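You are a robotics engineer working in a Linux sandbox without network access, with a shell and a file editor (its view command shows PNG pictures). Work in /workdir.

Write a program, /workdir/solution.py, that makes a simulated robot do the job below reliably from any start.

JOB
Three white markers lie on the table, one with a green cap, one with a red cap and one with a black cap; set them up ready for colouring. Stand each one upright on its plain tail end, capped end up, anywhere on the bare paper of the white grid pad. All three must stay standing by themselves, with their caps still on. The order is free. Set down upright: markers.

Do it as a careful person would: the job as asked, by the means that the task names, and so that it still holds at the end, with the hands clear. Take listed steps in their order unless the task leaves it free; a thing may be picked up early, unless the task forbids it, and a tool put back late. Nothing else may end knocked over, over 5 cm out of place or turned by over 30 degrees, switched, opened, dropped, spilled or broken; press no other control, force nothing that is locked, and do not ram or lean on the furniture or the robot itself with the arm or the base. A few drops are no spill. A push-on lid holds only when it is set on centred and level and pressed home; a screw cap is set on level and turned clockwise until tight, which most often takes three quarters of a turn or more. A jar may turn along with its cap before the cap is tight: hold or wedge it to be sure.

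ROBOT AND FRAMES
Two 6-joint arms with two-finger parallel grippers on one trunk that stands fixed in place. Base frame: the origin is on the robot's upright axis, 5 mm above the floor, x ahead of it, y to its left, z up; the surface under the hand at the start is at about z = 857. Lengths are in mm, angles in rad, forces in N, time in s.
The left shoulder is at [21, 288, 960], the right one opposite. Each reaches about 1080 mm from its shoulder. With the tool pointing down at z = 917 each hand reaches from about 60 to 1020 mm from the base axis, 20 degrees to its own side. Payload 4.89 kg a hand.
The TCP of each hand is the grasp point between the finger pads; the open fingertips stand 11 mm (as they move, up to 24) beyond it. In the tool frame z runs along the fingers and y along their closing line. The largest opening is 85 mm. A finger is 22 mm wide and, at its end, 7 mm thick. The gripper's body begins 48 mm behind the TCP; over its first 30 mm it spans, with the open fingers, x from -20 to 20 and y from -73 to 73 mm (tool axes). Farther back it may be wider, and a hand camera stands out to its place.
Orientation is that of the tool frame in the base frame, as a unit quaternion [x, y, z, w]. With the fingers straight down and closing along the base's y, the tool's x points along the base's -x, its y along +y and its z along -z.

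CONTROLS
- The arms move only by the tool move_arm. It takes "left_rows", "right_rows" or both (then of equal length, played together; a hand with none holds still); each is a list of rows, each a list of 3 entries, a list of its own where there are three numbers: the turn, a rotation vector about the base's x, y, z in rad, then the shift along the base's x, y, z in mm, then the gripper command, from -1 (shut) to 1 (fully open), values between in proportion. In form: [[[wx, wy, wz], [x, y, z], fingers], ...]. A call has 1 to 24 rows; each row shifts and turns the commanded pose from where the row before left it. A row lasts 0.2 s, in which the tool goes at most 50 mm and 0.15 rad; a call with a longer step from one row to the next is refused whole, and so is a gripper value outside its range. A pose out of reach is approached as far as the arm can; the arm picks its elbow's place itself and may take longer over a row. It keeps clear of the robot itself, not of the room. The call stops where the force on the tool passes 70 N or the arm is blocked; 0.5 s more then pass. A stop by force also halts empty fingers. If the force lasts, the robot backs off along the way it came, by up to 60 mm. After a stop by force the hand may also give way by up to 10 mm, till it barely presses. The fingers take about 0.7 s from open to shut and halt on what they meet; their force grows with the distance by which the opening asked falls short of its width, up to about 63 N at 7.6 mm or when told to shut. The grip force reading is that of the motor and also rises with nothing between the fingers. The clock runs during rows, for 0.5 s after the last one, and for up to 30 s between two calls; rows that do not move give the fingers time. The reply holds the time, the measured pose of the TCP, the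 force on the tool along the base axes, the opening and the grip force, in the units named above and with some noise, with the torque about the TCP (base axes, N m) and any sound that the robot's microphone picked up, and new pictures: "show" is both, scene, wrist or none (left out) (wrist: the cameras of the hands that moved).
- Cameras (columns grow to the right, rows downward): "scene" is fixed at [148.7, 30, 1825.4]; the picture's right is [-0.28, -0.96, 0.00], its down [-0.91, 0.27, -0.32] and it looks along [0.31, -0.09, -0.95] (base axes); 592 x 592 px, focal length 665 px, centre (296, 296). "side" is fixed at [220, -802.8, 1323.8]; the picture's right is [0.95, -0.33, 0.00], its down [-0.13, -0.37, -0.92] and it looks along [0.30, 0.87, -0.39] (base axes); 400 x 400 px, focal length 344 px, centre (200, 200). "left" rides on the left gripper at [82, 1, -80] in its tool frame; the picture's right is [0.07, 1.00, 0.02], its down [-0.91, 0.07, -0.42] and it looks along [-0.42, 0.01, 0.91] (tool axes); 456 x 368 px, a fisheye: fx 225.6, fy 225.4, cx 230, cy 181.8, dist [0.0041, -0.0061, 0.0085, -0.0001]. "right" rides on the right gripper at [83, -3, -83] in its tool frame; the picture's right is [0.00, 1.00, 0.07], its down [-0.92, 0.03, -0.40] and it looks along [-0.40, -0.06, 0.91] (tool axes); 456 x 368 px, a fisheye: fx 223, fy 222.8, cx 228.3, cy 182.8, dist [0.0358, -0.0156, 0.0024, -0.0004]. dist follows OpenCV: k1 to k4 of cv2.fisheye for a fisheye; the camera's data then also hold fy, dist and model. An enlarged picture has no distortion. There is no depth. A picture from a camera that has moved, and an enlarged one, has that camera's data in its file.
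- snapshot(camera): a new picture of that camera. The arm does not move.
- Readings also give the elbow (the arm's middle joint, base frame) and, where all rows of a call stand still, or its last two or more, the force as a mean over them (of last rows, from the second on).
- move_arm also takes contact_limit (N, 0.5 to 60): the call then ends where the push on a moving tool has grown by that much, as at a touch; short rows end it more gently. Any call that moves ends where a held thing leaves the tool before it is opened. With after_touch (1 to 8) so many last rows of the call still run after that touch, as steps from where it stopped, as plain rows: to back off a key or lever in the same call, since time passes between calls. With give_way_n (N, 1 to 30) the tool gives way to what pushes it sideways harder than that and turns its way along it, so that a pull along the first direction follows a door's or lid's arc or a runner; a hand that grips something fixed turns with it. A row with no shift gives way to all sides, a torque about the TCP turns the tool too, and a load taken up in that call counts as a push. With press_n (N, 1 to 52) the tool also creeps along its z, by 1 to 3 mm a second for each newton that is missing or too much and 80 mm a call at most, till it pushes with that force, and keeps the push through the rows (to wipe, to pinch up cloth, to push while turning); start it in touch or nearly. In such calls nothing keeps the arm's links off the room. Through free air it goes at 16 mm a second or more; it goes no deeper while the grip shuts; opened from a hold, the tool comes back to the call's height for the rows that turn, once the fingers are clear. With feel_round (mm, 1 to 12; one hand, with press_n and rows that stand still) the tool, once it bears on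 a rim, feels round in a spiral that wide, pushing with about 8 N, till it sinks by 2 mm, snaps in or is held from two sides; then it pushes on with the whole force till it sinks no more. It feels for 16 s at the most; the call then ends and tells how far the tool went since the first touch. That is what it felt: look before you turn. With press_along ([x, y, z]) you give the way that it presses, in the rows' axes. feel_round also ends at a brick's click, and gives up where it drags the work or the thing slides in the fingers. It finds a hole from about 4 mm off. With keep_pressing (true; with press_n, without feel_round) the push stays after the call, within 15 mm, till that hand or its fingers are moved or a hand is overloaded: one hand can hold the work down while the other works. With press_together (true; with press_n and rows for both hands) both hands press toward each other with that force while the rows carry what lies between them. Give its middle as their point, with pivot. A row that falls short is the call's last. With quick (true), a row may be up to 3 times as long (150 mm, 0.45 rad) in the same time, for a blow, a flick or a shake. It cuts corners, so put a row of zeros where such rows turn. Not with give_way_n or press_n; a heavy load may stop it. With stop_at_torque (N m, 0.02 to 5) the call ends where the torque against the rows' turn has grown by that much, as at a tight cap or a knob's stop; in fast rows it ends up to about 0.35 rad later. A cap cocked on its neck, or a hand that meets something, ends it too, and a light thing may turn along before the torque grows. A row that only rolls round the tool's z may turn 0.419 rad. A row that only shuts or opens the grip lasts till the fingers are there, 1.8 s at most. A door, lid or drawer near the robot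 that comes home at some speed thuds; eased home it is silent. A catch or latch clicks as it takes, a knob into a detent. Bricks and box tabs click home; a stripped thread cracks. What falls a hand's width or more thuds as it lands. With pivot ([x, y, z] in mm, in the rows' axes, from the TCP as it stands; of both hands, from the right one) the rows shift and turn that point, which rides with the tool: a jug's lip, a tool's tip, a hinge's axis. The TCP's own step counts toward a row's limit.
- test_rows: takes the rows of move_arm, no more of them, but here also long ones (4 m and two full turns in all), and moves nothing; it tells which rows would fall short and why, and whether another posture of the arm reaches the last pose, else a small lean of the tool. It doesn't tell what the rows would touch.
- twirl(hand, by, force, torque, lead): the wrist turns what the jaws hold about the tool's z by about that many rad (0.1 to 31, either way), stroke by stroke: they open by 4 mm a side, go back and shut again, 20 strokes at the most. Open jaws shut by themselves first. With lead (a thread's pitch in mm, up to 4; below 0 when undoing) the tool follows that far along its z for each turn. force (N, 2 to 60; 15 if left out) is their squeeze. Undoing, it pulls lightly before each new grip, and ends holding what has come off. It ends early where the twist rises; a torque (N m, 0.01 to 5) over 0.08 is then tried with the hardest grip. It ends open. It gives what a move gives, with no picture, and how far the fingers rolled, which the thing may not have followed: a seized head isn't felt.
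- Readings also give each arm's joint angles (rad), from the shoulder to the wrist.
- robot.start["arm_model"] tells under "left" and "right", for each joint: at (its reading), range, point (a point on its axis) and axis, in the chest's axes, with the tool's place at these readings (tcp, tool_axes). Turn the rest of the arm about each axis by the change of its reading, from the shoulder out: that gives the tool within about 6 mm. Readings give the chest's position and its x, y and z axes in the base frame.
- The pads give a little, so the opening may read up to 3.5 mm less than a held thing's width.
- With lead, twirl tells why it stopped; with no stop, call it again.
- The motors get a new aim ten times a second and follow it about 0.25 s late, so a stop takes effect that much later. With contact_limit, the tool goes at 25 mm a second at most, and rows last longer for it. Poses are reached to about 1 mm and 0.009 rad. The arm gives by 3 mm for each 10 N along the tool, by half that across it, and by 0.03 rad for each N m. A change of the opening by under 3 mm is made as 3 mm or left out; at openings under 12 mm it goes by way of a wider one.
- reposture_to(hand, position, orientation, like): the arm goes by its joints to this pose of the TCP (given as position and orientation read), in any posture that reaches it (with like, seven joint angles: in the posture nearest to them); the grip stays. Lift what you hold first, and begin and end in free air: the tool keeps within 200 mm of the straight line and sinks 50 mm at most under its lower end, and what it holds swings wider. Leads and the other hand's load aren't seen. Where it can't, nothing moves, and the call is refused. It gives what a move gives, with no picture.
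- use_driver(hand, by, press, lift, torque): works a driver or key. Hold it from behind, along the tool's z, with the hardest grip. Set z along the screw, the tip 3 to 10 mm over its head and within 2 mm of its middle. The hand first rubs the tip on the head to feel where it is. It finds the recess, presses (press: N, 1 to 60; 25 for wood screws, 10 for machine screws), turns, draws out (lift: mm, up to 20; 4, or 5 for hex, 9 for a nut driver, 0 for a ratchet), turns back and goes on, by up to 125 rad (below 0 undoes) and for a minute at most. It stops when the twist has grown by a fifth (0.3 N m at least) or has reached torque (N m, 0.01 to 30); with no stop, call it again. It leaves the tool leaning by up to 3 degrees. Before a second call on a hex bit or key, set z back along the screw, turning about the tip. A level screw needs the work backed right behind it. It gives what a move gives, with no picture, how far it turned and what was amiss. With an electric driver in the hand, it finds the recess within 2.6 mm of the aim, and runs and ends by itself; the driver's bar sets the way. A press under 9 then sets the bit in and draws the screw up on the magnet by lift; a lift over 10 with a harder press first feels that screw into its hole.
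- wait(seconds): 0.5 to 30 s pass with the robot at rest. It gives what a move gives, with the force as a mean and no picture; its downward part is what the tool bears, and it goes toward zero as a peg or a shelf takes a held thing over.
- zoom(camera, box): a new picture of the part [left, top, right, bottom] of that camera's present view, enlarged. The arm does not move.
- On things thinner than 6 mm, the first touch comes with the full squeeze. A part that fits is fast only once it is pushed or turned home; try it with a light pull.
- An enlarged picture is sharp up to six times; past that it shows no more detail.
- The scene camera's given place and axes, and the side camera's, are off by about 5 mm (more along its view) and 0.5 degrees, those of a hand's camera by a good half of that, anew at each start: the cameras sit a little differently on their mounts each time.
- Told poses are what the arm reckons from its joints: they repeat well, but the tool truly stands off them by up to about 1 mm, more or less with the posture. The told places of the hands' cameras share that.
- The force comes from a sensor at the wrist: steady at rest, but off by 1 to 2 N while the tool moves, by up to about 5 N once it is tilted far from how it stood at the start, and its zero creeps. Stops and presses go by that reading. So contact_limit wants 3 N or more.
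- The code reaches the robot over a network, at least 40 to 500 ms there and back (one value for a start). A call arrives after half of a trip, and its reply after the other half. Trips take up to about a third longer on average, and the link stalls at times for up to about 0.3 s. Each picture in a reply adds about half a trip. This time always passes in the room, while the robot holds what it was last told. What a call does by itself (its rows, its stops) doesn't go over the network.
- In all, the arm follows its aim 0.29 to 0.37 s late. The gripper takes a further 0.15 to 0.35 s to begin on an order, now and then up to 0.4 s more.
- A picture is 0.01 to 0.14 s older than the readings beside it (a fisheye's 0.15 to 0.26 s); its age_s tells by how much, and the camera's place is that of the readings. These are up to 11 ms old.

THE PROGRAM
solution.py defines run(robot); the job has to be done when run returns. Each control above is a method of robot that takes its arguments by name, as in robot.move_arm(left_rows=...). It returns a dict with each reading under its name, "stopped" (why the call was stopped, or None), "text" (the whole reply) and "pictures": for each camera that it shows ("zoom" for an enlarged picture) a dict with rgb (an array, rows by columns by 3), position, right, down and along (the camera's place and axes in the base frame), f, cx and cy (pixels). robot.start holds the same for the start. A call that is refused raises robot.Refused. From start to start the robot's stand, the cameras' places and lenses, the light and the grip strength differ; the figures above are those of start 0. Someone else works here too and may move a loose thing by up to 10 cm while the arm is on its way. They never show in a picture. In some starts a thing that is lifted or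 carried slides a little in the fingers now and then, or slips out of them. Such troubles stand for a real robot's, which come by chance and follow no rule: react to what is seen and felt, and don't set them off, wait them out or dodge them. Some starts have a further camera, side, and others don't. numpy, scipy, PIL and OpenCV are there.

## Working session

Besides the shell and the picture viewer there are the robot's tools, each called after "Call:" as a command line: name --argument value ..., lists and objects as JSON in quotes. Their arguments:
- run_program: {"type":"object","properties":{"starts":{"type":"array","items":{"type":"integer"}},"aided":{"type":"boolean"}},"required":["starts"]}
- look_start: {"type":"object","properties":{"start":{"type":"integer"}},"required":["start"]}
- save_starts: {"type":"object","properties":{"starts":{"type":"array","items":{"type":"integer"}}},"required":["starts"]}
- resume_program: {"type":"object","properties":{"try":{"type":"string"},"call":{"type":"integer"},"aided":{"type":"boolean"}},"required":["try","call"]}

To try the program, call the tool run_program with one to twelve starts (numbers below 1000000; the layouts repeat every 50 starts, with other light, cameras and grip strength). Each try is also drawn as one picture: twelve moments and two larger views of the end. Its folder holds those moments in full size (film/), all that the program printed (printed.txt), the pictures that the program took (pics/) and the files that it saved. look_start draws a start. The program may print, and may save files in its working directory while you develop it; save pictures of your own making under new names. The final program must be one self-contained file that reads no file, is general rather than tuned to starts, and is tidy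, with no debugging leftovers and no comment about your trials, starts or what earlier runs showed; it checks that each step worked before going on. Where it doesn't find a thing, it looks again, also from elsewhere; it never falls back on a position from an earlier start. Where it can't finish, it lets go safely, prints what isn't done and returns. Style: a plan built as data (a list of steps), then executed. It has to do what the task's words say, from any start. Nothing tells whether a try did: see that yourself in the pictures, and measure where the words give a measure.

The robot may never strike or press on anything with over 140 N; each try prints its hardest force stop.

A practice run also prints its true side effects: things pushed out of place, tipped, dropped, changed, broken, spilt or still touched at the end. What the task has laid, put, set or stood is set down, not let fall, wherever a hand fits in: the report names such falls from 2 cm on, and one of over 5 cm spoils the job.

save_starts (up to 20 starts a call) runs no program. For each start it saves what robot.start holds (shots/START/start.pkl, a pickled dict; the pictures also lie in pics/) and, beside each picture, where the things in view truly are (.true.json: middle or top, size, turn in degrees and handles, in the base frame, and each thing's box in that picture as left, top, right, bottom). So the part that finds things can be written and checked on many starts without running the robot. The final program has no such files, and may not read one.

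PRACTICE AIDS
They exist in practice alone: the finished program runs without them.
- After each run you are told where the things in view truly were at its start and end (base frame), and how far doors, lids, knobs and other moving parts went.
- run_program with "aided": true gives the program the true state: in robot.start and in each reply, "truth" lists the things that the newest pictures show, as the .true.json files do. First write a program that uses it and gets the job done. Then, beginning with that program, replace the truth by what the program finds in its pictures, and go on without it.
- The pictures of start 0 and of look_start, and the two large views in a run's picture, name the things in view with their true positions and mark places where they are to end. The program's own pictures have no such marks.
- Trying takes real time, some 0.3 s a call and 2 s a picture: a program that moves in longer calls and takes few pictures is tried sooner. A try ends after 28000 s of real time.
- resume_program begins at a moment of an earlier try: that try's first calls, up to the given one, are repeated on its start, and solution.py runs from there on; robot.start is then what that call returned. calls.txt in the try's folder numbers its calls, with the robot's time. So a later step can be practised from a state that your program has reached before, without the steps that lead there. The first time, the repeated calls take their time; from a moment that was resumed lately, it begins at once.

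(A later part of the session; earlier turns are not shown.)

Call:
run_program --starts '[26,27]' --aided true

```text
start 26: the program ran to its end; ended at 161 s after 76 calls; force stops 0; side effects: none; picture: runs/007_start26/film.png
truly, at the start (base frame, mm): green marker middle [387.0, -131.0, 697.0], turned 96.0 degrees; grid paper pad middle [641.0, 8.0, 694.0], turned -94.0 degrees; red marker middle [375.0, 10.0, 697.0], turned 102.0 degrees; black marker middle [370.0, 141.0, 697.0], turned 73.0 degrees; month stamp case spine middle [710.0, -84.0, 703.0], turned to -0.0 degrees (shut 0.0, open 90.0); season stamp sheet middle [754.0, -39.0, 707.0], turned 45.0 degrees; month stamp case middle [755.0, -38.0, 707.0], turned 45.0 degrees; tea stamp case spine middle [728.0, 202.0, 703.0], turned to -0.0 degrees (shut 0.0, open 90.0); month stamp sheet middle [753.0, -40.0, 699.0], turned -135.0 degrees; cardstock liner middle [753.0, -40.0, 697.0], turned -135.0 degrees; month stamp case sleeve middle [754.0, -39.0, 696.0], turned to 0.0 degrees (shut 0.0, open 5.0); month stamp case lid middle [757.0, -36.0, 698.0], turned to -0.0 degrees (shut 0.0, open 90.0); sailboat stamp middle [705.0, -20.0, 706.0], turned 45.0 degrees; tea stamp case sleeve middle [724.0, 139.0, 710.0], turned to -0.0 degrees (shut 0.0, open 5.0); tea stamp case lid middle [723.0, 134.0, 708.0], turned to -0.0 degrees (shut 0.0, open 90.0); craft mat middle [725.0, -17.0, 691.0], turned -94.0 degrees
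truly, at the end (base frame, mm): green marker middle [543.0, -137.0, 758.0], turned -30.0 degrees; grid paper pad middle [641.0, 8.0, 694.0], turned -94.0 degrees; red marker middle [563.0, 9.0, 758.0], turned 136.0 degrees; black marker middle [557.0, 170.0, 758.0], turned 31.0 degrees; stamp positioner lid middle [552.0, -410.0, 701.0], turned to -0.0 degrees (shut 0.0, open 174.0); round greeting stamp middle [557.0, -396.0, 697.0], turned 86.0 degrees; stamp positioner middle [560.0, -411.0, 696.0], turned -94.0 degrees; red ink pad lid middle [505.0, -555.0, 705.0], turned to -0.0 degrees (shut 0.0, open 118.0); black marker cap middle [557.0, 170.0, 813.0], turned 31.0 degrees; red ink pad middle [506.0, -555.0, 697.0], turned -96.0 degrees; black ink cube lid middle [581.0, -562.0, 707.0], turned -95.0 degrees; garden stamp case middle [622.0, 384.0, 696.0], turned -92.0 degrees; garden stamp case spine middle [625.0, 456.0, 693.0], turned to 90.0 degrees (shut 0.0, open 90.0); green marker cap middle [543.0, -137.0, 813.0], turned -30.0 degrees; black ink cube middle [581.0, -562.0, 699.0], turned -95.0 degrees; garden stamp case lid middle [627.0, 532.0, 695.0], turned to 90.0 degrees (shut 0.0, open 90.0)
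truly, parts that move: month stamp case spine turns from 0 (shut) to 90 (open) degrees: -0 at the start, -0 to -0 on the way, -0 at the end; tea stamp case spine turns from 0 (shut) to 90 (open) degrees: -0 at the start, -0 to -0 on the way, -0 at the end; month stamp case sleeve turns from 0 (shut) to 5 (open) degrees: 0 at the start, 0 to 0 on the way, 0 at the end; month stamp case lid turns from 0 (shut) to 90 (open) degrees: -0 at the start, -0 to -0 on the way, -0 at the end; tea stamp case sleeve turns from 0 (shut) to 5 (open) degrees: -0 at the start, -0 to -0 on the way, -0 at the end; tea stamp case lid turns from 0 (shut) to 90 (open) degrees: -0 at the start, -0 to -0 on the way, -0 at the end; stamp positioner lid turns from 0 (shut) to 174 (open) degrees: -0 at the start, -0 to -0 on the way, -0 at the end; red ink pad lid turns from 0 (shut) to 118 (open) degrees: -0 at the start, -0 to -0 on the way, -0 at the end

start 27: the program ran to its end; ended at 241 s after 108 calls; force stops 0; side effects: none; picture: runs/007_start27/film.png
truly, at the start (base frame, mm): green marker middle [574.0, 19.0, 853.0], turned 88.0 degrees; grid paper pad middle [861.0, 59.0, 850.0], turned -84.0 degrees; red marker middle [576.0, 151.0, 853.0], turned -96.0 degrees; black marker middle [592.0, -177.0, 853.0], turned -95.0 degrees; black marker cap middle [531.0, -168.0, 853.0], turned -92.0 degrees; red marker cap middle [515.0, 162.0, 853.0], turned -93.0 degrees; green marker cap middle [635.0, 13.0, 853.0], turned 91.0 degrees; garden stamp case middle [772.0, 474.0, 851.0], turned -83.0 degrees; garden stamp case spine middle [761.0, 555.0, 849.0], turned to 90.0 degrees (shut 0.0, open 90.0); tea stamp case spine middle [923.0, 291.0, 860.0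], turned to -0.0 degrees (shut 0.0, open 90.0); tea stamp case sleeve middle [930.0, 220.0, 867.0], turned to -0.0 degrees (shut 0.0, open 5.0); tea stamp case lid middle [930.0, 215.0, 865.0], turned to -0.0 degrees (shut 0.0, open 90.0); tea stamp case middle [930.0, 219.0, 856.0], turned -84.0 degrees
truly, at the end (base frame, mm): green marker middle [775.0, 46.0, 923.0], turned 120.0 degrees; grid paper pad middle [861.0, 59.0, 850.0], turned -84.0 degrees; red marker middle [761.0, 206.0, 923.0], turned 45.0 degrees; black marker middle [775.0, -111.0, 923.0], turned -45.0 degrees; red marker cap middle [761.0, 206.0, 984.0], turned 45.0 degrees; garden stamp case middle [772.0, 474.0, 851.0], turned -83.0 degrees; garden stamp case spine middle [761.0, 555.0, 849.0], turned to 90.0 degrees (shut 0.0, open 90.0)
truly, parts that move: garden stamp case spine turns from 0 (shut) to 90 (open) degrees: 90 at the start, 90 to 90 on the way, 90 at the end; tea stamp case spine turns from 0 (shut) to 90 (open) degrees: -0 at the start, -0 to -0 on the way, -0 at the end; tea stamp case sleeve turns from 0 (shut) to 5 (open) degrees: -0 at the start, -0 to -0 on the way, -0 at the end; tea stamp case lid turns from 0 (shut) to 90 (open) degrees: -0 at the start, -0 to -0 on the way, -0 at the end; month stamp case spine turns from 0 (shut) to 90 (open) degrees: -0 at the start, -0 to -0 on the way, -0 at the end; month stamp case sleeve turns from 0 (shut) to 5 (open) degrees: 0 at the start, 0 to 0 on the way, 0 at the end; month stamp case lid turns from 0 (shut) to 90 (open) degrees: -0 at the start, -0 to -0 on the way, -0 at the end; stamp positioner lid turns from 0 (shut) to 174 (open) degrees: -0 at the start, -0 to -0 on the way, -0 at the end
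```

```bash
cd /workdir && cat runs/007_start26/out.txt; echo; cat runs/007_start27/out.txt
```

```text
    find_table 689.3
    find_table 695.6
    find_offset [0. 0. 0.]
    find_paper 135
    find_lying g[389, -131, 699] a3 L105 s2.53 | r[377, 12, 699] a9 L108 s2.53 | b[373, 141, 699] a-20 L108 s2.49
    choose_transfer red far  r l30 dir 135 s[564.  10. 698.] T692 
    find_lying r[380, 10, 699] a8 L105 s2.69
    find_lying r[380, 10, 699] a8 L108 s2.69
    held_axis tilt 0.7 open 14.5
    held_axis tilt 0.9 open 14.5
    seen_standing ('red', True)
    find_paper 90
    seen_standing ('red', True)
    find_lying g[389, -132, 697] a3 L105 s2.50 | b[373, 141, 697] a-20 L108 s2.49
    choose_transfer green far  l l35 dir -30 s[ 542. -136.  697.] T691 cl10
    find_lying g[390, -130, 697] a2 L102 s2.62
    find_lying g[390, -130, 697] a2 L102 s2.61
    held_axis tilt 2.0 open 14.8
    held_axis tilt 1.2 open 14.8
    seen_standing ('green', True)
    find_paper 61
    seen_standing ('red', True)
    seen_standing ('green', True)
    find_lying b[373, 141, 697] a-19 L108 s2.43
    choose_transfer black far  r l30 dir  30 s[558. 168. 696.] T690 cl18
    find_lying b[375, 137, 697] a-19 L108 s2.59
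    find_lying b[376, 137, 697] a-18 L108 s2.52
    held_axis tilt 1.7 open 14.8
    held_axis tilt 1.8 open 14.8
    seen_standing ('black', True)
    find_paper 50
    seen_standing ('red', True)
    seen_standing ('green', True)
    seen_standing ('black', True)
All three markers stand on the pad.
cpu 21.6

    find_table 842.2
    find_table 843.9
    find_offset [9. 9. 0.]
    find_paper 169
    find_lying g[577, 26, 850] a-5 L117 s2.58 | r[572, 160, 850] a169 L117 s2.57 | b[587, -171, 850] a173 L117 s2.30
    choose_transfer green far  l l30 dir   0 s[774.  22. 849.] T843 
    find_lying g[579, 17, 850] a-6 L120 s2.70
    find_lying g[579, 17, 850] a-6 L120 s2.65
Setback in carry: stopped in row 9 (left hand): the held thing left the tool; the commanded pose is now the measured one
    find_paper 164
    find_lying g[617, 46, 852] a-9 L113 s2.45 | r[574, 160, 852] a169 L117 s2.58 | b[588, -171, 852] a172 L117 s2.31
    choose_transfer green far  l l25 dir   0 s[776.  46. 852.] T846 
    find_lying g[617, 37, 852] a-8 L120 s2.49
    find_lying g[617, 37, 852] a-8 L120 s2.54
    held_axis tilt 0.6 open 16.5
    held_axis tilt 1.4 open 16.5
    seen_standing ('green', True)
    find_paper 137
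    seen_standing ('green', True)
    find_lying r[574, 160, 852] a169 L117 s2.58 | b[589, -171, 852] a172 L117 s2.33
    choose_transfer red near r l30 dir  45 s[762. 206. 851.] T845 
    find_lying r[570, 151, 852] a170 L120 s2.71
    find_lying r[570, 151, 852] a171 L120 s2.62
    held_axis tilt 0.1 open 16.5
    held_axis tilt 0.7 open 16.5
    seen_standing ('red', True)
    find_paper 112
    seen_standing ('green', True)
    seen_standing ('red', True)
    find_lying b[588, -171, 853] a172 L117 s2.33
    choose_transfer black near l l30 dir -45 s[ 778. -130.  852.] T846 cl2.4
    find_lying b[588, -175, 853] a173 L120 s2.47
    find_lying b[588, -175, 853] a173 L120 s2.44
Setback in carry: stopped in row 8 (left hand): the held thing left the tool; the commanded pose is now the measured one
    find_paper 120
    seen_standing ('green', True)
    seen_standing ('red', True)
    find_lying b[614, -159, 852] a-166 L117 s2.51
    choose_transfer black near l l25 dir -45 s[ 776. -113.  851.] T845 cl-9.3
    find_lying b[611, -163, 852] a-165 L120 s2.51
    find_lying b[612, -163, 852] a-165 L120 s2.42
    held_axis tilt 1.0 open 16.5
    held_axis tilt 0.8 open 16.5
    seen_standing ('black', True)
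    find_paper 101
    seen_standing ('green', True)
    seen_standing ('red', True)
    seen_standing ('black', True)
All three markers stand on the pad.
cpu 36.6
```

View /workdir/runs/007_start27/film.png

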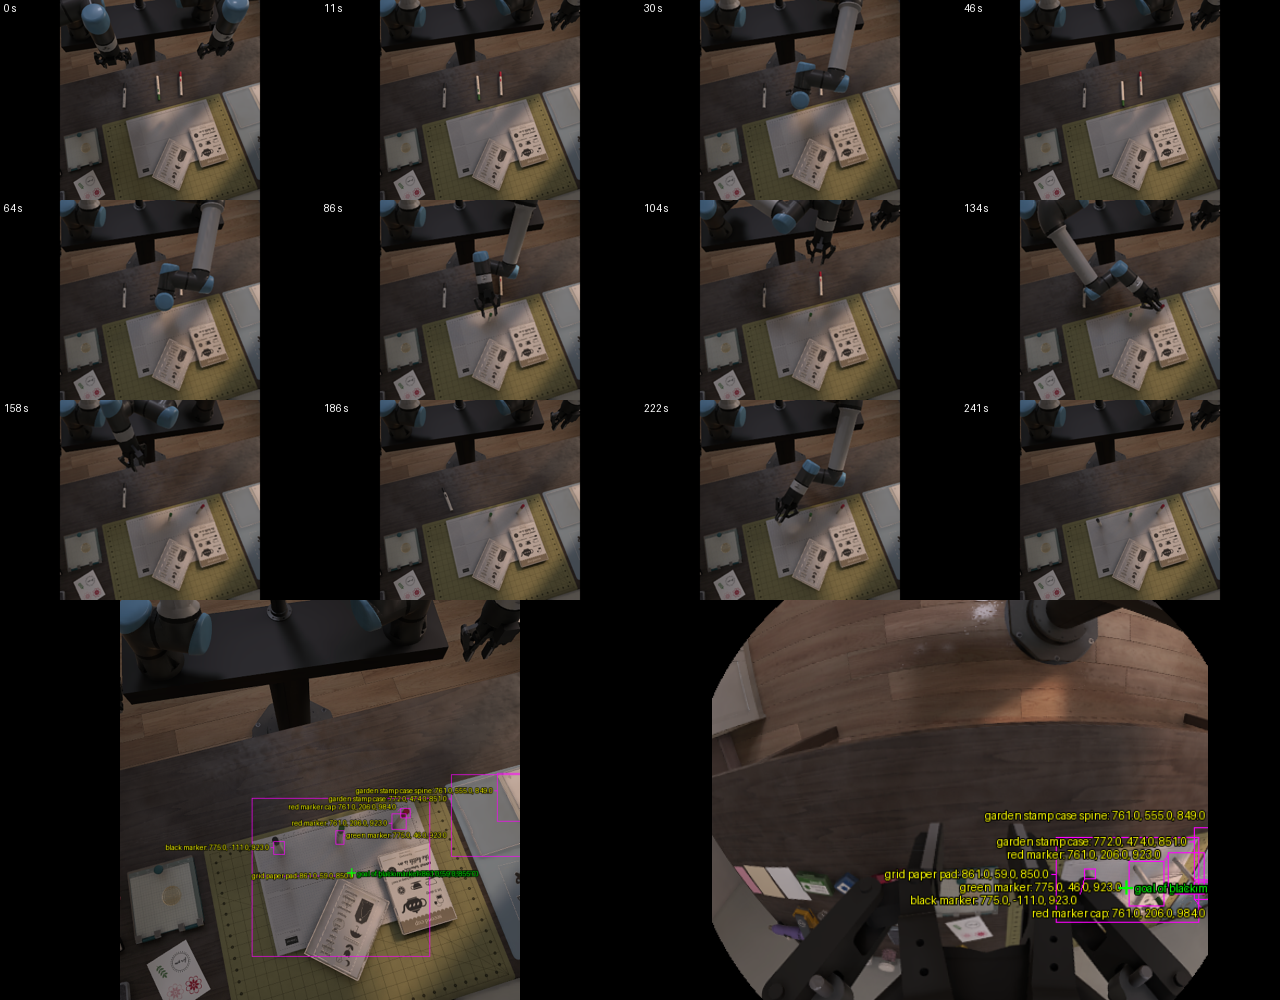

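Call:
run_program --starts '[28,29,30,32,33,34,35,36,37,38,39]' --aided true

```text
start 28: the program ran to its end; ended at 467 s after 196 calls; force stops 0; side effects: none; picture: runs/008_start28/film.png
truly, at the start (base frame, mm): green marker middle [375.0, -4.0, 789.0], turned 87.0 degrees; grid paper pad middle [686.0, 25.0, 785.0], turned -89.0 degrees; red marker middle [410.0, -163.0, 789.0], turned 108.0 degrees; black marker middle [371.0, 168.0, 789.0], turned 84.0 degrees; red marker cap middle [468.0, -147.0, 789.0], turned 111.0 degrees; round greeting stamp middle [626.0, -432.0, 789.0], turned 91.0 degrees; garden stamp case middle [633.0, 443.0, 787.0], turned -88.0 degrees; stamp positioner lid middle [622.0, -448.0, 793.0], turned to -0.0 degrees (shut 0.0, open 174.0); stamp positioner middle [631.0, -448.0, 787.0], turned -89.0 degrees; tea stamp case spine middle [766.0, 250.0, 795.0], turned to -0.0 degrees (shut 0.0, open 90.0); tea stamp case sleeve middle [767.0, 179.0, 803.0], turned to -0.0 degrees (shut 0.0, open 5.0); tea stamp case lid middle [767.0, 174.0, 800.0], turned to -0.0 degrees (shut 0.0, open 90.0); black marker cap middle [432.0, 158.0, 789.0], turned 87.0 degrees; tea stamp case middle [767.0, 178.0, 791.0], turned -89.0 degrees; garden stamp case spine middle [630.0, 524.0, 784.0], turned to 90.0 degrees (shut 0.0, open 90.0); green marker cap middle [435.0, -11.0, 789.0], turned 90.0 degrees
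truly, at the end (base frame, mm): green marker middle [576.0, -4.0, 857.0], turned 0.0 degrees; grid paper pad middle [686.0, 25.0, 785.0], turned -89.0 degrees; red marker middle [592.0, -153.0, 857.0], turned -14.0 degrees; black marker middle [440.0, 107.0, 789.0], turned -91.0 degrees; stamp positioner lid middle [622.0, -448.0, 793.0], turned to -0.0 degrees (shut 0.0, open 174.0); round greeting stamp middle [626.0, -432.0, 789.0], turned 91.0 degrees; red marker cap middle [592.0, -153.0, 918.0], turned -14.0 degrees; stamp positioner middle [631.0, -448.0, 787.0], turned -89.0 degrees; garden stamp case middle [633.0, 443.0, 787.0], turned -88.0 degrees; garden stamp case spine middle [630.0, 524.0, 784.0], turned to 90.0 degrees (shut 0.0, open 90.0); red ink pad lid middle [588.0, -615.0, 797.0], turned to -0.0 degrees (shut 0.0, open 118.0); red ink pad middle [589.0, -615.0, 788.0], turned -80.0 degrees; garden stamp case sleeve middle [627.0, 604.0, 784.0], turned to -0.0 degrees (shut 0.0, open 5.0); garden stamp case lid middle [626.0, 609.0, 786.0], turned to 90.0 degrees (shut 0.0, open 90.0); purple ink cube lid middle [702.0, -630.0, 800.0], turned -121.0 degrees; black marker cap middle [501.0, 106.0, 789.0], turned -91.0 degrees
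truly, parts that move: stamp positioner lid turns from 0 (shut) to 174 (open) degrees: -0 at the start, -0 to -0 on the way, -0 at the end; tea stamp case spine turns from 0 (shut) to 90 (open) degrees: -0 at the start, -0 to -0 on the way, -0 at the end; tea stamp case sleeve turns from 0 (shut) to 5 (open) degrees: -0 at the start, -0 to -0 on the way, -0 at the end; tea stamp case lid turns from 0 (shut) to 90 (open) degrees: -0 at the start, -0 to -0 on the way, -0 at the end; garden stamp case spine turns from 0 (shut) to 90 (open) degrees: 90 at the start, 90 to 90 on the way, 90 at the end; month stamp case spine turns from 0 (shut) to 90 (open) degrees: -0 at the start, -0 to -0 on the way, -0 at the end; garden stamp case sleeve turns from 0 (shut) to 5 (open) degrees: -0 at the start, -0 to -0 on the way, -0 at the end; garden stamp case lid turns from 0 (shut) to 90 (open) degrees: 90 at the start, 90 to 90 on the way, 90 at the end

start 29: the program ran to its end; ended at 305 s after 127 calls; force stops 0; side effects: none; picture: runs/008_start29/film.png
truly, at the start (base frame, mm): green marker middle [476.0, 121.0, 831.0], turned -98.0 degrees; grid paper pad middle [740.0, -8.0, 828.0], turned -93.0 degrees; red marker middle [461.0, -6.0, 831.0], turned 90.0 degrees; black marker middle [461.0, -140.0, 831.0], turned -92.0 degrees; tumbler middle [532.0, 388.0, 873.0], turned 20.0 degrees; black marker cap middle [403.0, -135.0, 831.0], turned -89.0 degrees; garden stamp case middle [717.0, 398.0, 830.0], turned -92.0 degrees; tea stamp case spine middle [833.0, 203.0, 838.0], turned to -0.0 degrees (shut 0.0, open 90.0); tea stamp case sleeve middle [829.0, 134.0, 845.0], turned to -0.0 degrees (shut 0.0, open 5.0); tea stamp case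 lid middle [828.0, 129.0, 843.0], turned to -0.0 degrees (shut 0.0, open 90.0); green marker cap middle [418.0, 133.0, 831.0], turned -95.0 degrees; tea stamp case middle [829.0, 133.0, 834.0], turned -93.0 degrees; red marker cap middle [520.0, -9.0, 831.0], turned 93.0 degrees; garden stamp case spine middle [719.0, 476.0, 827.0], turned to 90.0 degrees (shut 0.0, open 90.0); round greeting stamp middle [653.0, -445.0, 831.0], turned 87.0 degrees; stamp positioner lid middle [648.0, -460.0, 835.0], turned to -0.0 degrees (shut 0.0, open 174.0)
truly, at the end (base frame, mm): green marker middle [668.0, 165.0, 898.0], turned 30.0 degrees; grid paper pad middle [740.0, -8.0, 828.0], turned -93.0 degrees; red marker middle [653.0, -6.0, 898.0], turned 8.0 degrees; black marker middle [636.0, -170.0, 898.0], turned -92.0 degrees; tumbler middle [532.0, 388.0, 873.0], turned 20.0 degrees; stamp positioner lid middle [648.0, -460.0, 835.0], turned to -0.0 degrees (shut 0.0, open 174.0); black marker cap middle [636.0, -170.0, 956.0], turned -92.0 degrees; round greeting stamp middle [653.0, -445.0, 831.0], turned 87.0 degrees; stamp positioner middle [656.0, -461.0, 829.0], turned -93.0 degrees; green marker cap middle [668.0, 165.0, 956.0], turned 30.0 degrees; red ink pad lid middle [601.0, -620.0, 839.0], turned to -0.0 degrees (shut 0.0, open 118.0); red ink pad middle [603.0, -620.0, 831.0], turned -89.0 degrees; garden stamp case middle [717.0, 398.0, 830.0], turned -92.0 degrees; garden stamp case spine middle [719.0, 476.0, 827.0], turned to 90.0 degrees (shut 0.0, open 90.0); garden stamp case sleeve middle [722.0, 554.0, 826.0], turned to -0.0 degrees (shut 0.0, open 5.0); garden stamp case lid middle [722.0, 559.0, 828.0], turned to 90.0 degrees (shut 0.0, open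 90.0)
truly, parts that move: tea stamp case spine turns from 0 (shut) to 90 (open) degrees: -0 at the start, -0 to -0 on the way, -0 at the end; tea stamp case sleeve turns from 0 (shut) to 5 (open) degrees: -0 at the start, -0 to -0 on the way, -0 at the end; tea stamp case lid turns from 0 (shut) to 90 (open) degrees: -0 at the start, -0 to -0 on the way, -0 at the end; garden stamp case spine turns from 0 (shut) to 90 (open) degrees: 90 at the start, 90 to 90 on the way, 90 at the end; stamp positioner lid turns from 0 (shut) to 174 (open) degrees: -0 at the start, -0 to -0 on the way, -0 at the end; garden stamp case sleeve turns from 0 (shut) to 5 (open) degrees: -0 at the start, -0 to -0 on the way, -0 at the end; garden stamp case lid turns from 0 (shut) to 90 (open) degrees: 90 at the start, 90 to 90 on the way, 90 at the end; red ink pad lid turns from 0 (shut) to 118 (open) degrees: -0 at the start, -0 to -0 on the way, -0 at the end

start 30: the program ran to its end; ended at 151 s after 75 calls; force stops 0; side effects: none; picture: runs/008_start30/film.png
truly, at the start (base frame, mm): green marker middle [479.0, -139.0, 846.0], turned 82.0 degrees; grid paper pad middle [772.0, 21.0, 843.0], turned -94.0 degrees; red marker middle [476.0, 29.0, 846.0], turned 71.0 degrees; black marker middle [502.0, 169.0, 846.0], turned 88.0 degrees; green marker cap middle [539.0, -151.0, 846.0], turned 85.0 degrees; month stamp case spine middle [849.0, -83.0, 854.0], turned to -0.0 degrees (shut 0.0, open 90.0); round greeting stamp middle [674.0, -434.0, 847.0], turned 86.0 degrees; black marker cap middle [563.0, 163.0, 846.0], turned 91.0 degrees; red marker cap middle [533.0, 5.0, 846.0], turned 74.0 degrees; stamp positioner lid middle [669.0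, -449.0, 851.0], turned to -0.0 degrees (shut 0.0, open 174.0); sailboat stamp middle [844.0, -11.0, 857.0], turned 45.0 degrees; September stamp middle [856.0, -25.0, 851.0], turned -135.0 degrees; apple stamp middle [886.0, -53.0, 857.0], turned 45.0 degrees; stamp positioner middle [677.0, -450.0, 845.0], turned -94.0 degrees; garden stamp case middle [753.0, 446.0, 845.0], turned -92.0 degrees; kite stamp middle [924.0, -91.0, 857.0], turned 45.0 degrees
truly, at the end (base frame, mm): green marker middle [658.0, -141.0, 916.0], turned -15.0 degrees; grid paper pad middle [772.0, 21.0, 843.0], turned -94.0 degrees; red marker middle [677.0, 38.0, 916.0], turned 1.0 degrees; black marker middle [689.0, 195.0, 916.0], turned 30.0 degrees; stamp positioner lid middle [669.0, -449.0, 851.0], turned to -0.0 degrees (shut 0.0, open 174.0); black marker cap middle [689.0, 195.0, 978.0], turned 30.0 degrees; round greeting stamp middle [674.0, -434.0, 847.0], turned 86.0 degrees; stamp positioner middle [677.0, -450.0, 845.0], turned -94.0 degrees; green marker cap middle [658.0, -141.0, 978.0], turned -15.0 degrees; red ink pad lid middle [627.0, -614.0, 855.0], turned to -0.0 degrees (shut 0.0, open 118.0); red ink pad middle [629.0, -614.0, 846.0], turned -89.0 degrees; garden stamp case middle [753.0, 446.0, 845.0], turned -92.0 degrees; garden stamp case spine middle [757.0, 528.0, 842.0], turned to 90.0 degrees (shut 0.0, open 90.0)
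truly, parts that move: month stamp case spine turns from 0 (shut) to 90 (open) degrees: -0 at the start, -0 to -0 on the way, -0 at the end; stamp positioner lid turns from 0 (shut) to 174 (open) degrees: -0 at the start, -0 to -0 on the way, -0 at the end; red ink pad lid turns from 0 (shut) to 118 (open) degrees: -0 at the start, -0 to -0 on the way, -0 at the end; garden stamp case spine turns from 0 (shut) to 90 (open) degrees: 90 at the start, 90 to 90 on the way, 90 at the end; tea stamp case lid turns from 0 (shut) to 90 (open) degrees: -0 at the start, -0 to -0 on the way, -0 at the end; tea stamp case sleeve turns from 0 (shut) to 5 (open) degrees: -0 at the start, -0 to -0 on the way, -0 at the end; tea stamp case spine turns from 0 (shut) to 90 (open) degrees: -0 at the start, -0 to -0 on the way, -0 at the end; month stamp case sleeve turns from 0 (shut) to 5 (open) degrees: 0 at the start, 0 to 0 on the way, 0 at the end

start 32: the program ran to its end; ended at 236 s after 104 calls; force stops 0; side effects: none; picture: runs/008_start32/film.png
truly, at the start (base frame, mm): green marker middle [316.0, -50.0, 716.0], turned 75.0 degrees; grid paper pad middle [581.0, 12.0, 713.0], turned -87.0 degrees; red marker middle [325.0, 127.0, 716.0], turned 88.0 degrees; black marker middle [332.0, -146.0, 716.0], turned 82.0 degrees; tea stamp case spine middle [645.0, 215.0, 722.0], turned to -0.0 degrees (shut 0.0, open 90.0); tea stamp case sleeve middle [648.0, 152.0, 729.0], turned to -0.0 degrees (shut 0.0, open 5.0); tea stamp case lid middle [649.0, 147.0, 727.0], turned to -0.0 degrees (shut 0.0, open 90.0); tea stamp case middle [648.0, 151.0, 718.0], turned -87.0 degrees; moth stamp middle [682.0, 405.0, 713.0], turned -89.0 degrees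; best-wishes stamp middle [726.0, 406.0, 713.0], turned -89.0 degrees; daisy stamp sheet middle [728.0, 406.0, 711.0], turned -89.0 degrees; garden stamp case middle [519.0, 384.0, 715.0], turned -86.0 degrees; test print card middle [716.0, -406.0, 710.0], its own corners [[644.0, -381.0, 710.0], [676.0, -471.0, 710.0], [788.0, -430.0, 710.0], [756.0, -341.0, 710.0]], 100% lying open; desk mat middle [628.0, 463.0, 710.0], turned -87.0 degrees; daisy stamp middle [776.0, 423.0, 713.0], turned -89.0 degrees; gift tag stamp middle [675.0, 21.0, 719.0], turned -128.0 degrees
truly, at the end (base frame, mm): green marker middle [500.0, -21.0, 778.0], turned 122.0 degrees; grid paper pad middle [581.0, 12.0, 713.0], turned -87.0 degrees; red marker middle [505.0, 75.0, 778.0], turned 0.0 degrees; black marker middle [500.0, -149.0, 778.0], turned -30.0 degrees; stamp positioner lid middle [539.0, -415.0, 720.0], turned to -0.0 degrees (shut 0.0, open 174.0); garden stamp case spine middle [514.0, 457.0, 712.0], turned to 90.0 degrees (shut 0.0, open 90.0); garden stamp case middle [519.0, 384.0, 715.0], turned -86.0 degrees; round greeting stamp middle [542.0, -400.0, 716.0], turned 93.0 degrees; stamp positioner middle [547.0, -414.0, 715.0], turned -87.0 degrees; garden stamp case lid middle [508.0, 533.0, 714.0], turned to 90.0 degrees (shut 0.0, open 90.0); garden stamp case sleeve middle [508.0, 529.0, 712.0], turned to -0.0 degrees (shut 0.0, open 5.0); black marker cap middle [500.0, -149.0, 832.0], turned -30.0 degrees; red ink pad lid middle [519.0, -564.0, 724.0], turned to -0.0 degrees (shut 0.0, open 118.0); red ink pad middle [520.0, -563.0, 716.0], turned -81.0 degrees; desk mat middle [628.0, 463.0, 710.0], turned -87.0 degrees; black ink cube lid middle [641.0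, -524.0, 726.0], turned -79.0 degrees
truly, parts that move: tea stamp case spine turns from 0 (shut) to 90 (open) degrees: -0 at the start, -0 to -0 on the way, -0 at the end; tea stamp case sleeve turns from 0 (shut) to 5 (open) degrees: -0 at the start, -0 to -0 on the way, -0 at the end; tea stamp case lid turns from 0 (shut) to 90 (open) degrees: -0 at the start, -0 to -0 on the way, -0 at the end; garden stamp case spine turns from 0 (shut) to 90 (open) degrees: 90 at the start, 90 to 90 on the way, 90 at the end; stamp positioner lid turns from 0 (shut) to 174 (open) degrees: -0 at the start, -0 to -0 on the way, -0 at the end; garden stamp case lid turns from 0 (shut) to 90 (open) degrees: 90 at the start, 90 to 90 on the way, 90 at the end; garden stamp case sleeve turns from 0 (shut) to 5 (open) degrees: -0 at the start, -0 to -0 on the way, -0 at the end; month stamp case spine turns from 0 (shut) to 90 (open) degrees: -0 at the start, -0 to -0 on the way, -0 at the end

start 33: the program ran to its end; ended at 197 s after 98 calls; force stops 0; side effects: none; picture: runs/008_start33/film.png
truly, at the start (base frame, mm): green marker middle [484.0, 156.0, 853.0], turned -110.0 degrees; grid paper pad middle [761.0, 14.0, 850.0], turned -95.0 degrees; red marker middle [469.0, -133.0, 853.0], turned 87.0 degrees; black marker middle [495.0, 26.0, 853.0], turned -85.0 degrees; red marker cap middle [529.0, -140.0, 853.0], turned 90.0 degrees; green marker cap middle [429.0, 180.0, 853.0], turned -107.0 degrees; garden stamp case middle [749.0, 429.0, 852.0], turned -93.0 degrees; tea stamp case spine middle [861.0, 226.0, 860.0], turned to -0.0 degrees (shut 0.0, open 90.0); garden stamp case spine middle [754.0, 508.0, 849.0], turned to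 90.0 degrees (shut 0.0, open 90.0); black marker cap middle [435.0, 24.0, 853.0], turned -82.0 degrees; tea stamp case sleeve middle [855.0, 157.0, 868.0], turned to -0.0 degrees (shut 0.0, open 5.0); tea stamp case lid middle [855.0, 152.0, 866.0], turned to -0.0 degrees (shut 0.0, open 90.0); tea stamp case middle [855.0, 156.0, 856.0], turned -95.0 degrees; garden stamp case sleeve middle [759.0, 587.0, 849.0], turned to -0.0 degrees (shut 0.0, open 5.0); garden stamp case lid middle [759.0, 592.0, 851.0], turned to 90.0 degrees (shut 0.0, open 90.0); round greeting stamp middle [659.0, -428.0, 854.0], turned 85.0 degrees
truly, at the end (base frame, mm): green marker middle [679.0, 176.0, 922.0], turned 30.0 degrees; grid paper pad middle [761.0, 14.0, 850.0], turned -95.0 degrees; red marker middle [646.0, -141.0, 922.0], turned 31.0 degrees; black marker middle [666.0, 4.0, 922.0], turned -120.0 degrees; stamp positioner lid middle [654.0, -443.0, 858.0], turned to -0.0 degrees (shut 0.0, open 174.0); round greeting stamp middle [659.0, -428.0, 854.0], turned 85.0 degrees; stamp positioner middle [662.0, -444.0, 852.0], turned -95.0 degrees; red ink pad lid middle [602.0, -603.0, 862.0], turned to -0.0 degrees (shut 0.0, open 118.0); green marker cap middle [679.0, 176.0, 981.0], turned 30.0 degrees; red marker cap middle [646.0, -141.0, 981.0], turned 31.0 degrees; red ink pad middle [603.0, -603.0, 853.0], turned -103.0 degrees; garden stamp case middle [749.0, 429.0, 852.0], turned -93.0 degrees; garden stamp case spine middle [754.0, 508.0, 849.0], turned to 90.0 degrees (shut 0.0, open 90.0); black ink cube lid middle [748.0, -577.0, 864.0], turned -87.0 degrees; black ink cube middle [748.0, -577.0, 855.0], turned -87.0 degrees; blue ink pad lid middle [611.0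, -728.0, 862.0], turned to -0.0 degrees (shut 0.0, open 118.0)
truly, parts that move: tea stamp case spine turns from 0 (shut) to 90 (open) degrees: -0 at the start, -0 to -0 on the way, -0 at the end; garden stamp case spine turns from 0 (shut) to 90 (open) degrees: 90 at the start, 90 to 90 on the way, 90 at the end; tea stamp case sleeve turns from 0 (shut) to 5 (open) degrees: -0 at the start, -0 to -0 on the way, -0 at the end; tea stamp case lid turns from 0 (shut) to 90 (open) degrees: -0 at the start, -0 to -0 on the way, -0 at the end; garden stamp case sleeve turns from 0 (shut) to 5 (open) degrees: -0 at the start, -0 to -0 on the way, -0 at the end; garden stamp case lid turns from 0 (shut) to 90 (open) degrees: 90 at the start, 90 to 90 on the way, 90 at the end; month stamp case spine turns from 0 (shut) to 90 (open) degrees: -0 at the start, -0 to -0 on the way, -0 at the end; stamp positioner lid turns from 0 (shut) to 174 (open) degrees: -0 at the start, -0 to -0 on the way, -0 at the end

start 34: the program ran to its end; ended at 158 s after 73 calls; force stops 0; side effects: none; picture: runs/008_start34/film.png
truly, at the start (base frame, mm): green marker middle [451.0, -46.0, 886.0], turned 108.0 degrees; grid paper pad middle [738.0, 23.0, 883.0], turned -85.0 degrees; red marker middle [468.0, -164.0, 886.0], turned 91.0 degrees; black marker middle [437.0, 146.0, 886.0], turned 103.0 degrees; black marker cap middle [497.0, 157.0, 886.0], turned 106.0 degrees; red marker cap middle [529.0, -167.0, 886.0], turned 94.0 degrees; green marker cap middle [511.0, -30.0, 886.0], turned 111.0 degrees; tumbler middle [538.0, -393.0, 932.0], turned 175.0 degrees; garden stamp case middle [655.0, 439.0, 885.0], turned -84.0 degrees; tea stamp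 case spine middle [803.0, 255.0, 894.0], turned to -0.0 degrees (shut 0.0, open 90.0); tea stamp case sleeve middle [809.0, 183.0, 901.0], turned to -0.0 degrees (shut 0.0, open 5.0); tea stamp case lid middle [809.0, 178.0, 899.0], turned to -0.0 degrees (shut 0.0, open 90.0); tea stamp case middle [809.0, 182.0, 890.0], turned -85.0 degrees; round greeting stamp middle [712.0, -441.0, 887.0], turned 95.0 degrees; garden stamp case spine middle [646.0, 521.0, 882.0], turned to 90.0 degrees (shut 0.0, open 90.0); month stamp case spine middle [830.0, -68.0, 894.0], turned to -0.0 degrees (shut 0.0, open 90.0)
truly, at the end (base frame, mm): green marker middle [649.0, -47.0, 956.0], turned 0.0 degrees; grid paper pad middle [738.0, 23.0, 883.0], turned -85.0 degrees; red marker middle [635.0, 104.0, 956.0], turned 0.0 degrees; black marker middle [636.0, 185.0, 956.0], turned 0.0 degrees; tumbler middle [538.0, -393.0, 932.0], turned 175.0 degrees; black marker cap middle [636.0, 185.0, 1018.0], turned 0.0 degrees; garden stamp case middle [655.0, 439.0, 885.0], turned -84.0 degrees; garden stamp case spine middle [646.0, 521.0, 882.0], turned to 90.0 degrees (shut 0.0, open 90.0); stamp positioner lid middle [709.0, -457.0, 891.0], turned to -0.0 degrees (shut 0.0, open 174.0); round greeting stamp middle [712.0, -441.0, 887.0], turned 95.0 degrees; garden stamp case sleeve middle [637.0, 601.0, 882.0], turned to -0.0 degrees (shut 0.0, open 5.0); garden stamp case lid middle [637.0, 606.0, 884.0], turned to 90.0 degrees (shut 0.0, open 90.0); stamp positioner middle [717.0, -456.0, 885.0], turned -85.0 degrees; red marker cap middle [635.0, 104.0, 1018.0], turned 0.0 degrees; red ink pad lid middle [692.0, -630.0, 895.0], turned to -0.0 degrees (shut 0.0, open 118.0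); red ink pad middle [693.0, -630.0, 886.0], turned -93.0 degrees
truly, parts that move: tea stamp case spine turns from 0 (shut) to 90 (open) degrees: -0 at the start, -0 to -0 on the way, -0 at the end; tea stamp case sleeve turns from 0 (shut) to 5 (open) degrees: -0 at the start, -0 to -0 on the way, -0 at the end; tea stamp case lid turns from 0 (shut) to 90 (open) degrees: -0 at the start, -0 to -0 on the way, -0 at the end; garden stamp case spine turns from 0 (shut) to 90 (open) degrees: 90 at the start, 90 to 90 on the way, 90 at the end; month stamp case spine turns from 0 (shut) to 90 (open) degrees: -0 at the start, -0 to -0 on the way, -0 at the end; stamp positioner lid turns from 0 (shut) to 174 (open) degrees: -0 at the start, -0 to -0 on the way, -0 at the end; garden stamp case sleeve turns from 0 (shut) to 5 (open) degrees: -0 at the start, -0 to -0 on the way, -0 at the end; garden stamp case lid turns from 0 (shut) to 90 (open) degrees: 90 at the start, 90 to 90 on the way, 90 at the end

start 35: the program ran to its end; ended at 172 s after 78 calls; force stops 0; side effects: none; picture: runs/008_start35/film.png
truly, at the start (base frame, mm): green marker middle [437.0, -12.0, 761.0], turned -93.0 degrees; grid paper pad middle [712.0, -37.0, 758.0], turned -95.0 degrees; red marker middle [418.0, -175.0, 761.0], turned -106.0 degrees; black marker middle [452.0, 111.0, 761.0], turned 80.0 degrees; black marker cap middle [510.0, 97.0, 761.0], turned 83.0 degrees; round greeting stamp middle [606.0, -477.0, 762.0], turned 85.0 degrees; stamp positioner lid middle [601.0, -492.0, 766.0], turned to -0.0 degrees (shut 0.0, open 174.0); stamp positioner middle [609.0, -492.0, 760.0], turned -95.0 degrees; month stamp case spine middle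 [784.0, -140.0, 768.0], turned to -0.0 degrees (shut 0.0, open 90.0); tumbler middle [808.0, -515.0, 800.0], turned -153.0 degrees; green marker cap middle [378.0, -5.0, 761.0], turned -90.0 degrees; test print card middle [793.0, -510.0, 754.0], its own corners [[719.0, -472.0, 754.0], [740.0, -574.0, 754.0], [867.0, -548.0, 754.0], [846.0, -446.0, 754.0]], 100% lying open; apple stamp middle [820.0, -112.0, 771.0], turned 44.0 degrees; garden stamp case middle [703.0, 375.0, 760.0], turned -94.0 degrees; kite stamp middle [856.0, -149.0, 771.0], turned 44.0 degrees; tea stamp case spine middle [813.0, 173.0, 768.0], turned to -0.0 degrees (shut 0.0, open 90.0)
truly, at the end (base frame, mm): green marker middle [617.0, -15.0, 829.0], turned 135.0 degrees; grid paper pad middle [712.0, -37.0, 758.0], turned -95.0 degrees; red marker middle [597.0, -197.0, 829.0], turned -30.0 degrees; black marker middle [627.0, 141.0, 829.0], turned 30.0 degrees; red marker cap middle [597.0, -197.0, 888.0], turned -30.0 degrees; stamp positioner lid middle [601.0, -492.0, 766.0], turned to -0.0 degrees (shut 0.0, open 174.0); round greeting stamp middle [606.0, -477.0, 762.0], turned 85.0 degrees; stamp positioner middle [609.0, -492.0, 760.0], turned -95.0 degrees; black marker cap middle [627.0, 141.0, 888.0], turned 30.0 degrees; red ink pad lid middle [547.0, -652.0, 770.0], turned to -0.0 degrees (shut 0.0, open 118.0); red ink pad middle [548.0, -652.0, 761.0], turned -96.0 degrees; garden stamp case middle [703.0, 375.0, 760.0], turned -94.0 degrees; garden stamp case spine middle [709.0, 454.0, 757.0], turned to 90.0 degrees (shut 0.0, open 90.0); garden stamp case sleeve middle [714.0, 533.0, 757.0], turned to -0.0 degrees (shut 0.0, open 5.0); garden stamp case lid middle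 [714.0, 538.0, 759.0], turned to 90.0 degrees (shut 0.0, open 90.0); black ink cube lid middle [654.0, -647.0, 772.0], turned -120.0 degrees
truly, parts that move: stamp positioner lid turns from 0 (shut) to 174 (open) degrees: -0 at the start, -0 to -0 on the way, -0 at the end; month stamp case spine turns from 0 (shut) to 90 (open) degrees: -0 at the start, -0 to -0 on the way, -0 at the end; tea stamp case spine turns from 0 (shut) to 90 (open) degrees: -0 at the start, -0 to -0 on the way, -0 at the end; garden stamp case spine turns from 0 (shut) to 90 (open) degrees: 90 at the start, 90 to 90 on the way, 90 at the end; red ink pad lid turns from 0 (shut) to 118 (open) degrees: -0 at the start, -0 to -0 on the way, -0 at the end; garden stamp case lid turns from 0 (shut) to 90 (open) degrees: 90 at the start, 90 to 90 on the way, 90 at the end; garden stamp case sleeve turns from 0 (shut) to 5 (open) degrees: -0 at the start, -0 to -0 on the way, -0 at the end; tea stamp case lid turns from 0 (shut) to 90 (open) degrees: -0 at the start, -0 to -0 on the way, -0 at the end

start 36: the program ran to its end; ended at 153 s after 73 calls; force stops 0; side effects: none; picture: runs/008_start36/film.png
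truly, at the start (base frame, mm): green marker middle [418.0, 177.0, 769.0], turned 86.0 degrees; grid paper pad middle [685.0, 9.0, 766.0], turned -95.0 degrees; red marker middle [393.0, -13.0, 769.0], turned 92.0 degrees; black marker middle [381.0, -137.0, 769.0], turned 97.0 degrees; green marker cap middle [477.0, 169.0, 769.0], turned 89.0 degrees; round greeting stamp middle [579.0, -433.0, 769.0], turned 85.0 degrees; stamp positioner lid middle [574.0, -449.0, 774.0], turned to -0.0 degrees (shut 0.0, open 174.0); tea stamp case sleeve middle [781.0, 152.0, 783.0], turned to -0.0 degrees (shut 0.0, open 5.0); tea stamp case lid middle [780.0, 147.0, 781.0], turned to -0.0 degrees (shut 0.0, open 90.0); stamp positioner middle [582.0, -449.0, 768.0], turned -95.0 degrees; tea stamp case spine middle [787.0, 221.0, 776.0], turned to -0.0 degrees (shut 0.0, open 90.0); tea stamp case middle [781.0, 151.0, 772.0], turned -95.0 degrees; garden stamp case middle [677.0, 425.0, 768.0], turned -94.0 degrees; red marker cap middle [453.0, -14.0, 769.0], turned 95.0 degrees; test print card middle [768.0, -467.0, 762.0], its own corners [[693.0, -429.0, 762.0], [714.0, -531.0, 762.0], [843.0, -505.0, 762.0], [822.0, -402.0, 762.0]], 100% lying open; month stamp case spine middle [758.0, -94.0, 776.0], turned to -0.0 degrees (shut 0.0, open 90.0)
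truly, at the end (base frame, mm): green marker middle [600.0, 135.0, 837.0], turned 0.0 degrees; grid paper pad middle [685.0, 9.0, 766.0], turned -95.0 degrees; red marker middle [584.0, -47.0, 837.0], turned 0.0 degrees; black marker middle [569.0, -169.0, 837.0], turned -31.0 degrees; tumbler middle [486.0, 529.0, 808.0], turned -71.0 degrees; stamp positioner lid middle [574.0, -449.0, 774.0], turned to -0.0 degrees (shut 0.0, open 174.0); round greeting stamp middle [579.0, -433.0, 769.0], turned 85.0 degrees; black marker cap middle [569.0, -169.0, 897.0], turned -31.0 degrees; stamp positioner middle [582.0, -449.0, 768.0], turned -95.0 degrees; red ink pad lid middle [527.0, -611.0, 778.0], turned to -0.0 degrees (shut 0.0, open 118.0); red ink pad middle [528.0, -612.0, 769.0], turned -93.0 degrees; green marker cap middle [600.0, 135.0, 897.0], turned 0.0 degrees; garden stamp case middle [677.0, 425.0, 768.0], turned -94.0 degrees; black ink cube lid middle [630.0, -597.0, 780.0], turned -92.0 degrees; black ink cube middle [630.0, -597.0, 771.0], turned -92.0 degrees; garden stamp case spine middle [682.0, 505.0, 765.0], turned to 90.0 degrees (shut 0.0, open 90.0)
truly, parts that move: stamp positioner lid turns from 0 (shut) to 174 (open) degrees: -0 at the start, -0 to -0 on the way, -0 at the end; tea stamp case sleeve turns from 0 (shut) to 5 (open) degrees: -0 at the start, -0 to -0 on the way, -0 at the end; tea stamp case lid turns from 0 (shut) to 90 (open) degrees: -0 at the start, -0 to -0 on the way, -0 at the end; tea stamp case spine turns from 0 (shut) to 90 (open) degrees: -0 at the start, -0 to -0 on the way, -0 at the end; month stamp case spine turns from 0 (shut) to 90 (open) degrees: -0 at the start, -0 to -0 on the way, -0 at the end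; garden stamp case spine turns from 0 (shut) to 90 (open) degrees: 90 at the start, 90 to 90 on the way, 90 at the end; red ink pad lid turns from 0 (shut) to 118 (open) degrees: -0 at the start, -0 to -0 on the way, -0 at the end; month stamp case sleeve turns from 0 (shut) to 5 (open) degrees: 0 at the start, 0 to 0 on the way, 0 at the end

start 37: the program ran to its end; ended at 163 s after 74 calls; force stops 0; side effects: none; picture: runs/008_start37/film.png
truly, at the start (base frame, mm): green marker middle [434.0, -27.0, 834.0], turned 111.0 degrees; grid paper pad middle [725.0, 11.0, 831.0], turned -84.0 degrees; red marker middle [471.0, -196.0, 834.0], turned 90.0 degrees; black marker middle [430.0, 136.0, 834.0], turned 86.0 degrees; red marker cap middle [531.0, -199.0, 834.0], turned 93.0 degrees; tea stamp case spine middle [785.0, 240.0, 841.0], turned to -0.0 degrees (shut 0.0, open 90.0); garden stamp case middle [636.0, 420.0, 832.0], turned -83.0 degrees; tea stamp case sleeve middle [792.0, 170.0, 848.0], turned to -0.0 degrees (shut 0.0, open 5.0); tea stamp case lid middle [793.0, 165.0, 846.0], turned to -0.0 degrees (shut 0.0, open 90.0); tea stamp case middle [792.0, 169.0, 837.0], turned -84.0 degrees; tumbler middle [509.0, -508.0, 877.0], turned 27.0 degrees; black marker cap middle [490.0, 129.0, 834.0], turned 90.0 degrees; round greeting stamp middle [705.0, -447.0, 834.0], turned 96.0 degrees; garden stamp case spine middle [626.0, 500.0, 830.0], turned to 90.0 degrees (shut 0.0, open 90.0); stamp positioner lid middle [703.0, -463.0, 838.0], turned to -0.0 degrees (shut 0.0, open 174.0); stamp positioner middle [711.0, -462.0, 832.0], turned -84.0 degrees
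truly, at the end (base frame, mm): green marker middle [631.0, -29.0, 902.0], turned 0.0 degrees; grid paper pad middle [725.0, 11.0, 831.0], turned -84.0 degrees; red marker middle [636.0, -164.0, 903.0], turned -30.0 degrees; black marker middle [619.0, 138.0, 902.0], turned 0.0 degrees; tumbler middle [509.0, -508.0, 877.0], turned 27.0 degrees; garden stamp case middle [636.0, 420.0, 832.0], turned -83.0 degrees; garden stamp case spine middle [626.0, 500.0, 830.0], turned to 90.0 degrees (shut 0.0, open 90.0); red marker cap middle [636.0, -164.0, 963.0], turned -30.0 degrees; black marker cap middle [619.0, 138.0, 963.0], turned 0.0 degrees; garden stamp case sleeve middle [616.0, 579.0, 829.0], turned to -0.0 degrees (shut 0.0, open 5.0); garden stamp case lid middle [616.0, 585.0, 831.0], turned to 90.0 degrees (shut 0.0, open 90.0); stamp positioner lid middle [703.0, -463.0, 838.0], turned to -0.0 degrees (shut 0.0, open 174.0); round greeting stamp middle [705.0, -447.0, 834.0], turned 96.0 degrees; stamp positioner middle [711.0, -462.0, 832.0], turned -84.0 degrees; red ink pad lid middle [688.0, -627.0, 842.0], turned to -0.0 degrees (shut 0.0, open 118.0); red ink pad middle [689.0, -627.0, 833.0], turned -87.0 degrees
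truly, parts that move: tea stamp case spine turns from 0 (shut) to 90 (open) degrees: -0 at the start, -0 to -0 on the way, -0 at the end; tea stamp case sleeve turns from 0 (shut) to 5 (open) degrees: -0 at the start, -0 to -0 on the way, -0 at the end; tea stamp case lid turns from 0 (shut) to 90 (open) degrees: -0 at the start, -0 to -0 on the way, -0 at the end; garden stamp case spine turns from 0 (shut) to 90 (open) degrees: 90 at the start, 90 to 90 on the way, 90 at the end; stamp positioner lid turns from 0 (shut) to 174 (open) degrees: -0 at the start, -0 to -0 on the way, -0 at the end; garden stamp case sleeve turns from 0 (shut) to 5 (open) degrees: -0 at the start, -0 to -0 on the way, -0 at the end; garden stamp case lid turns from 0 (shut) to 90 (open) degrees: 90 at the start, 90 to 90 on the way, 90 at the end; red ink pad lid turns from 0 (shut) to 118 (open) degrees: -0 at the start, -0 to -0 on the way, -0 at the end

start 38: the program ran to its end; ended at 342 s after 151 calls; force stops 0; side effects: none; picture: runs/008_start38/film.png
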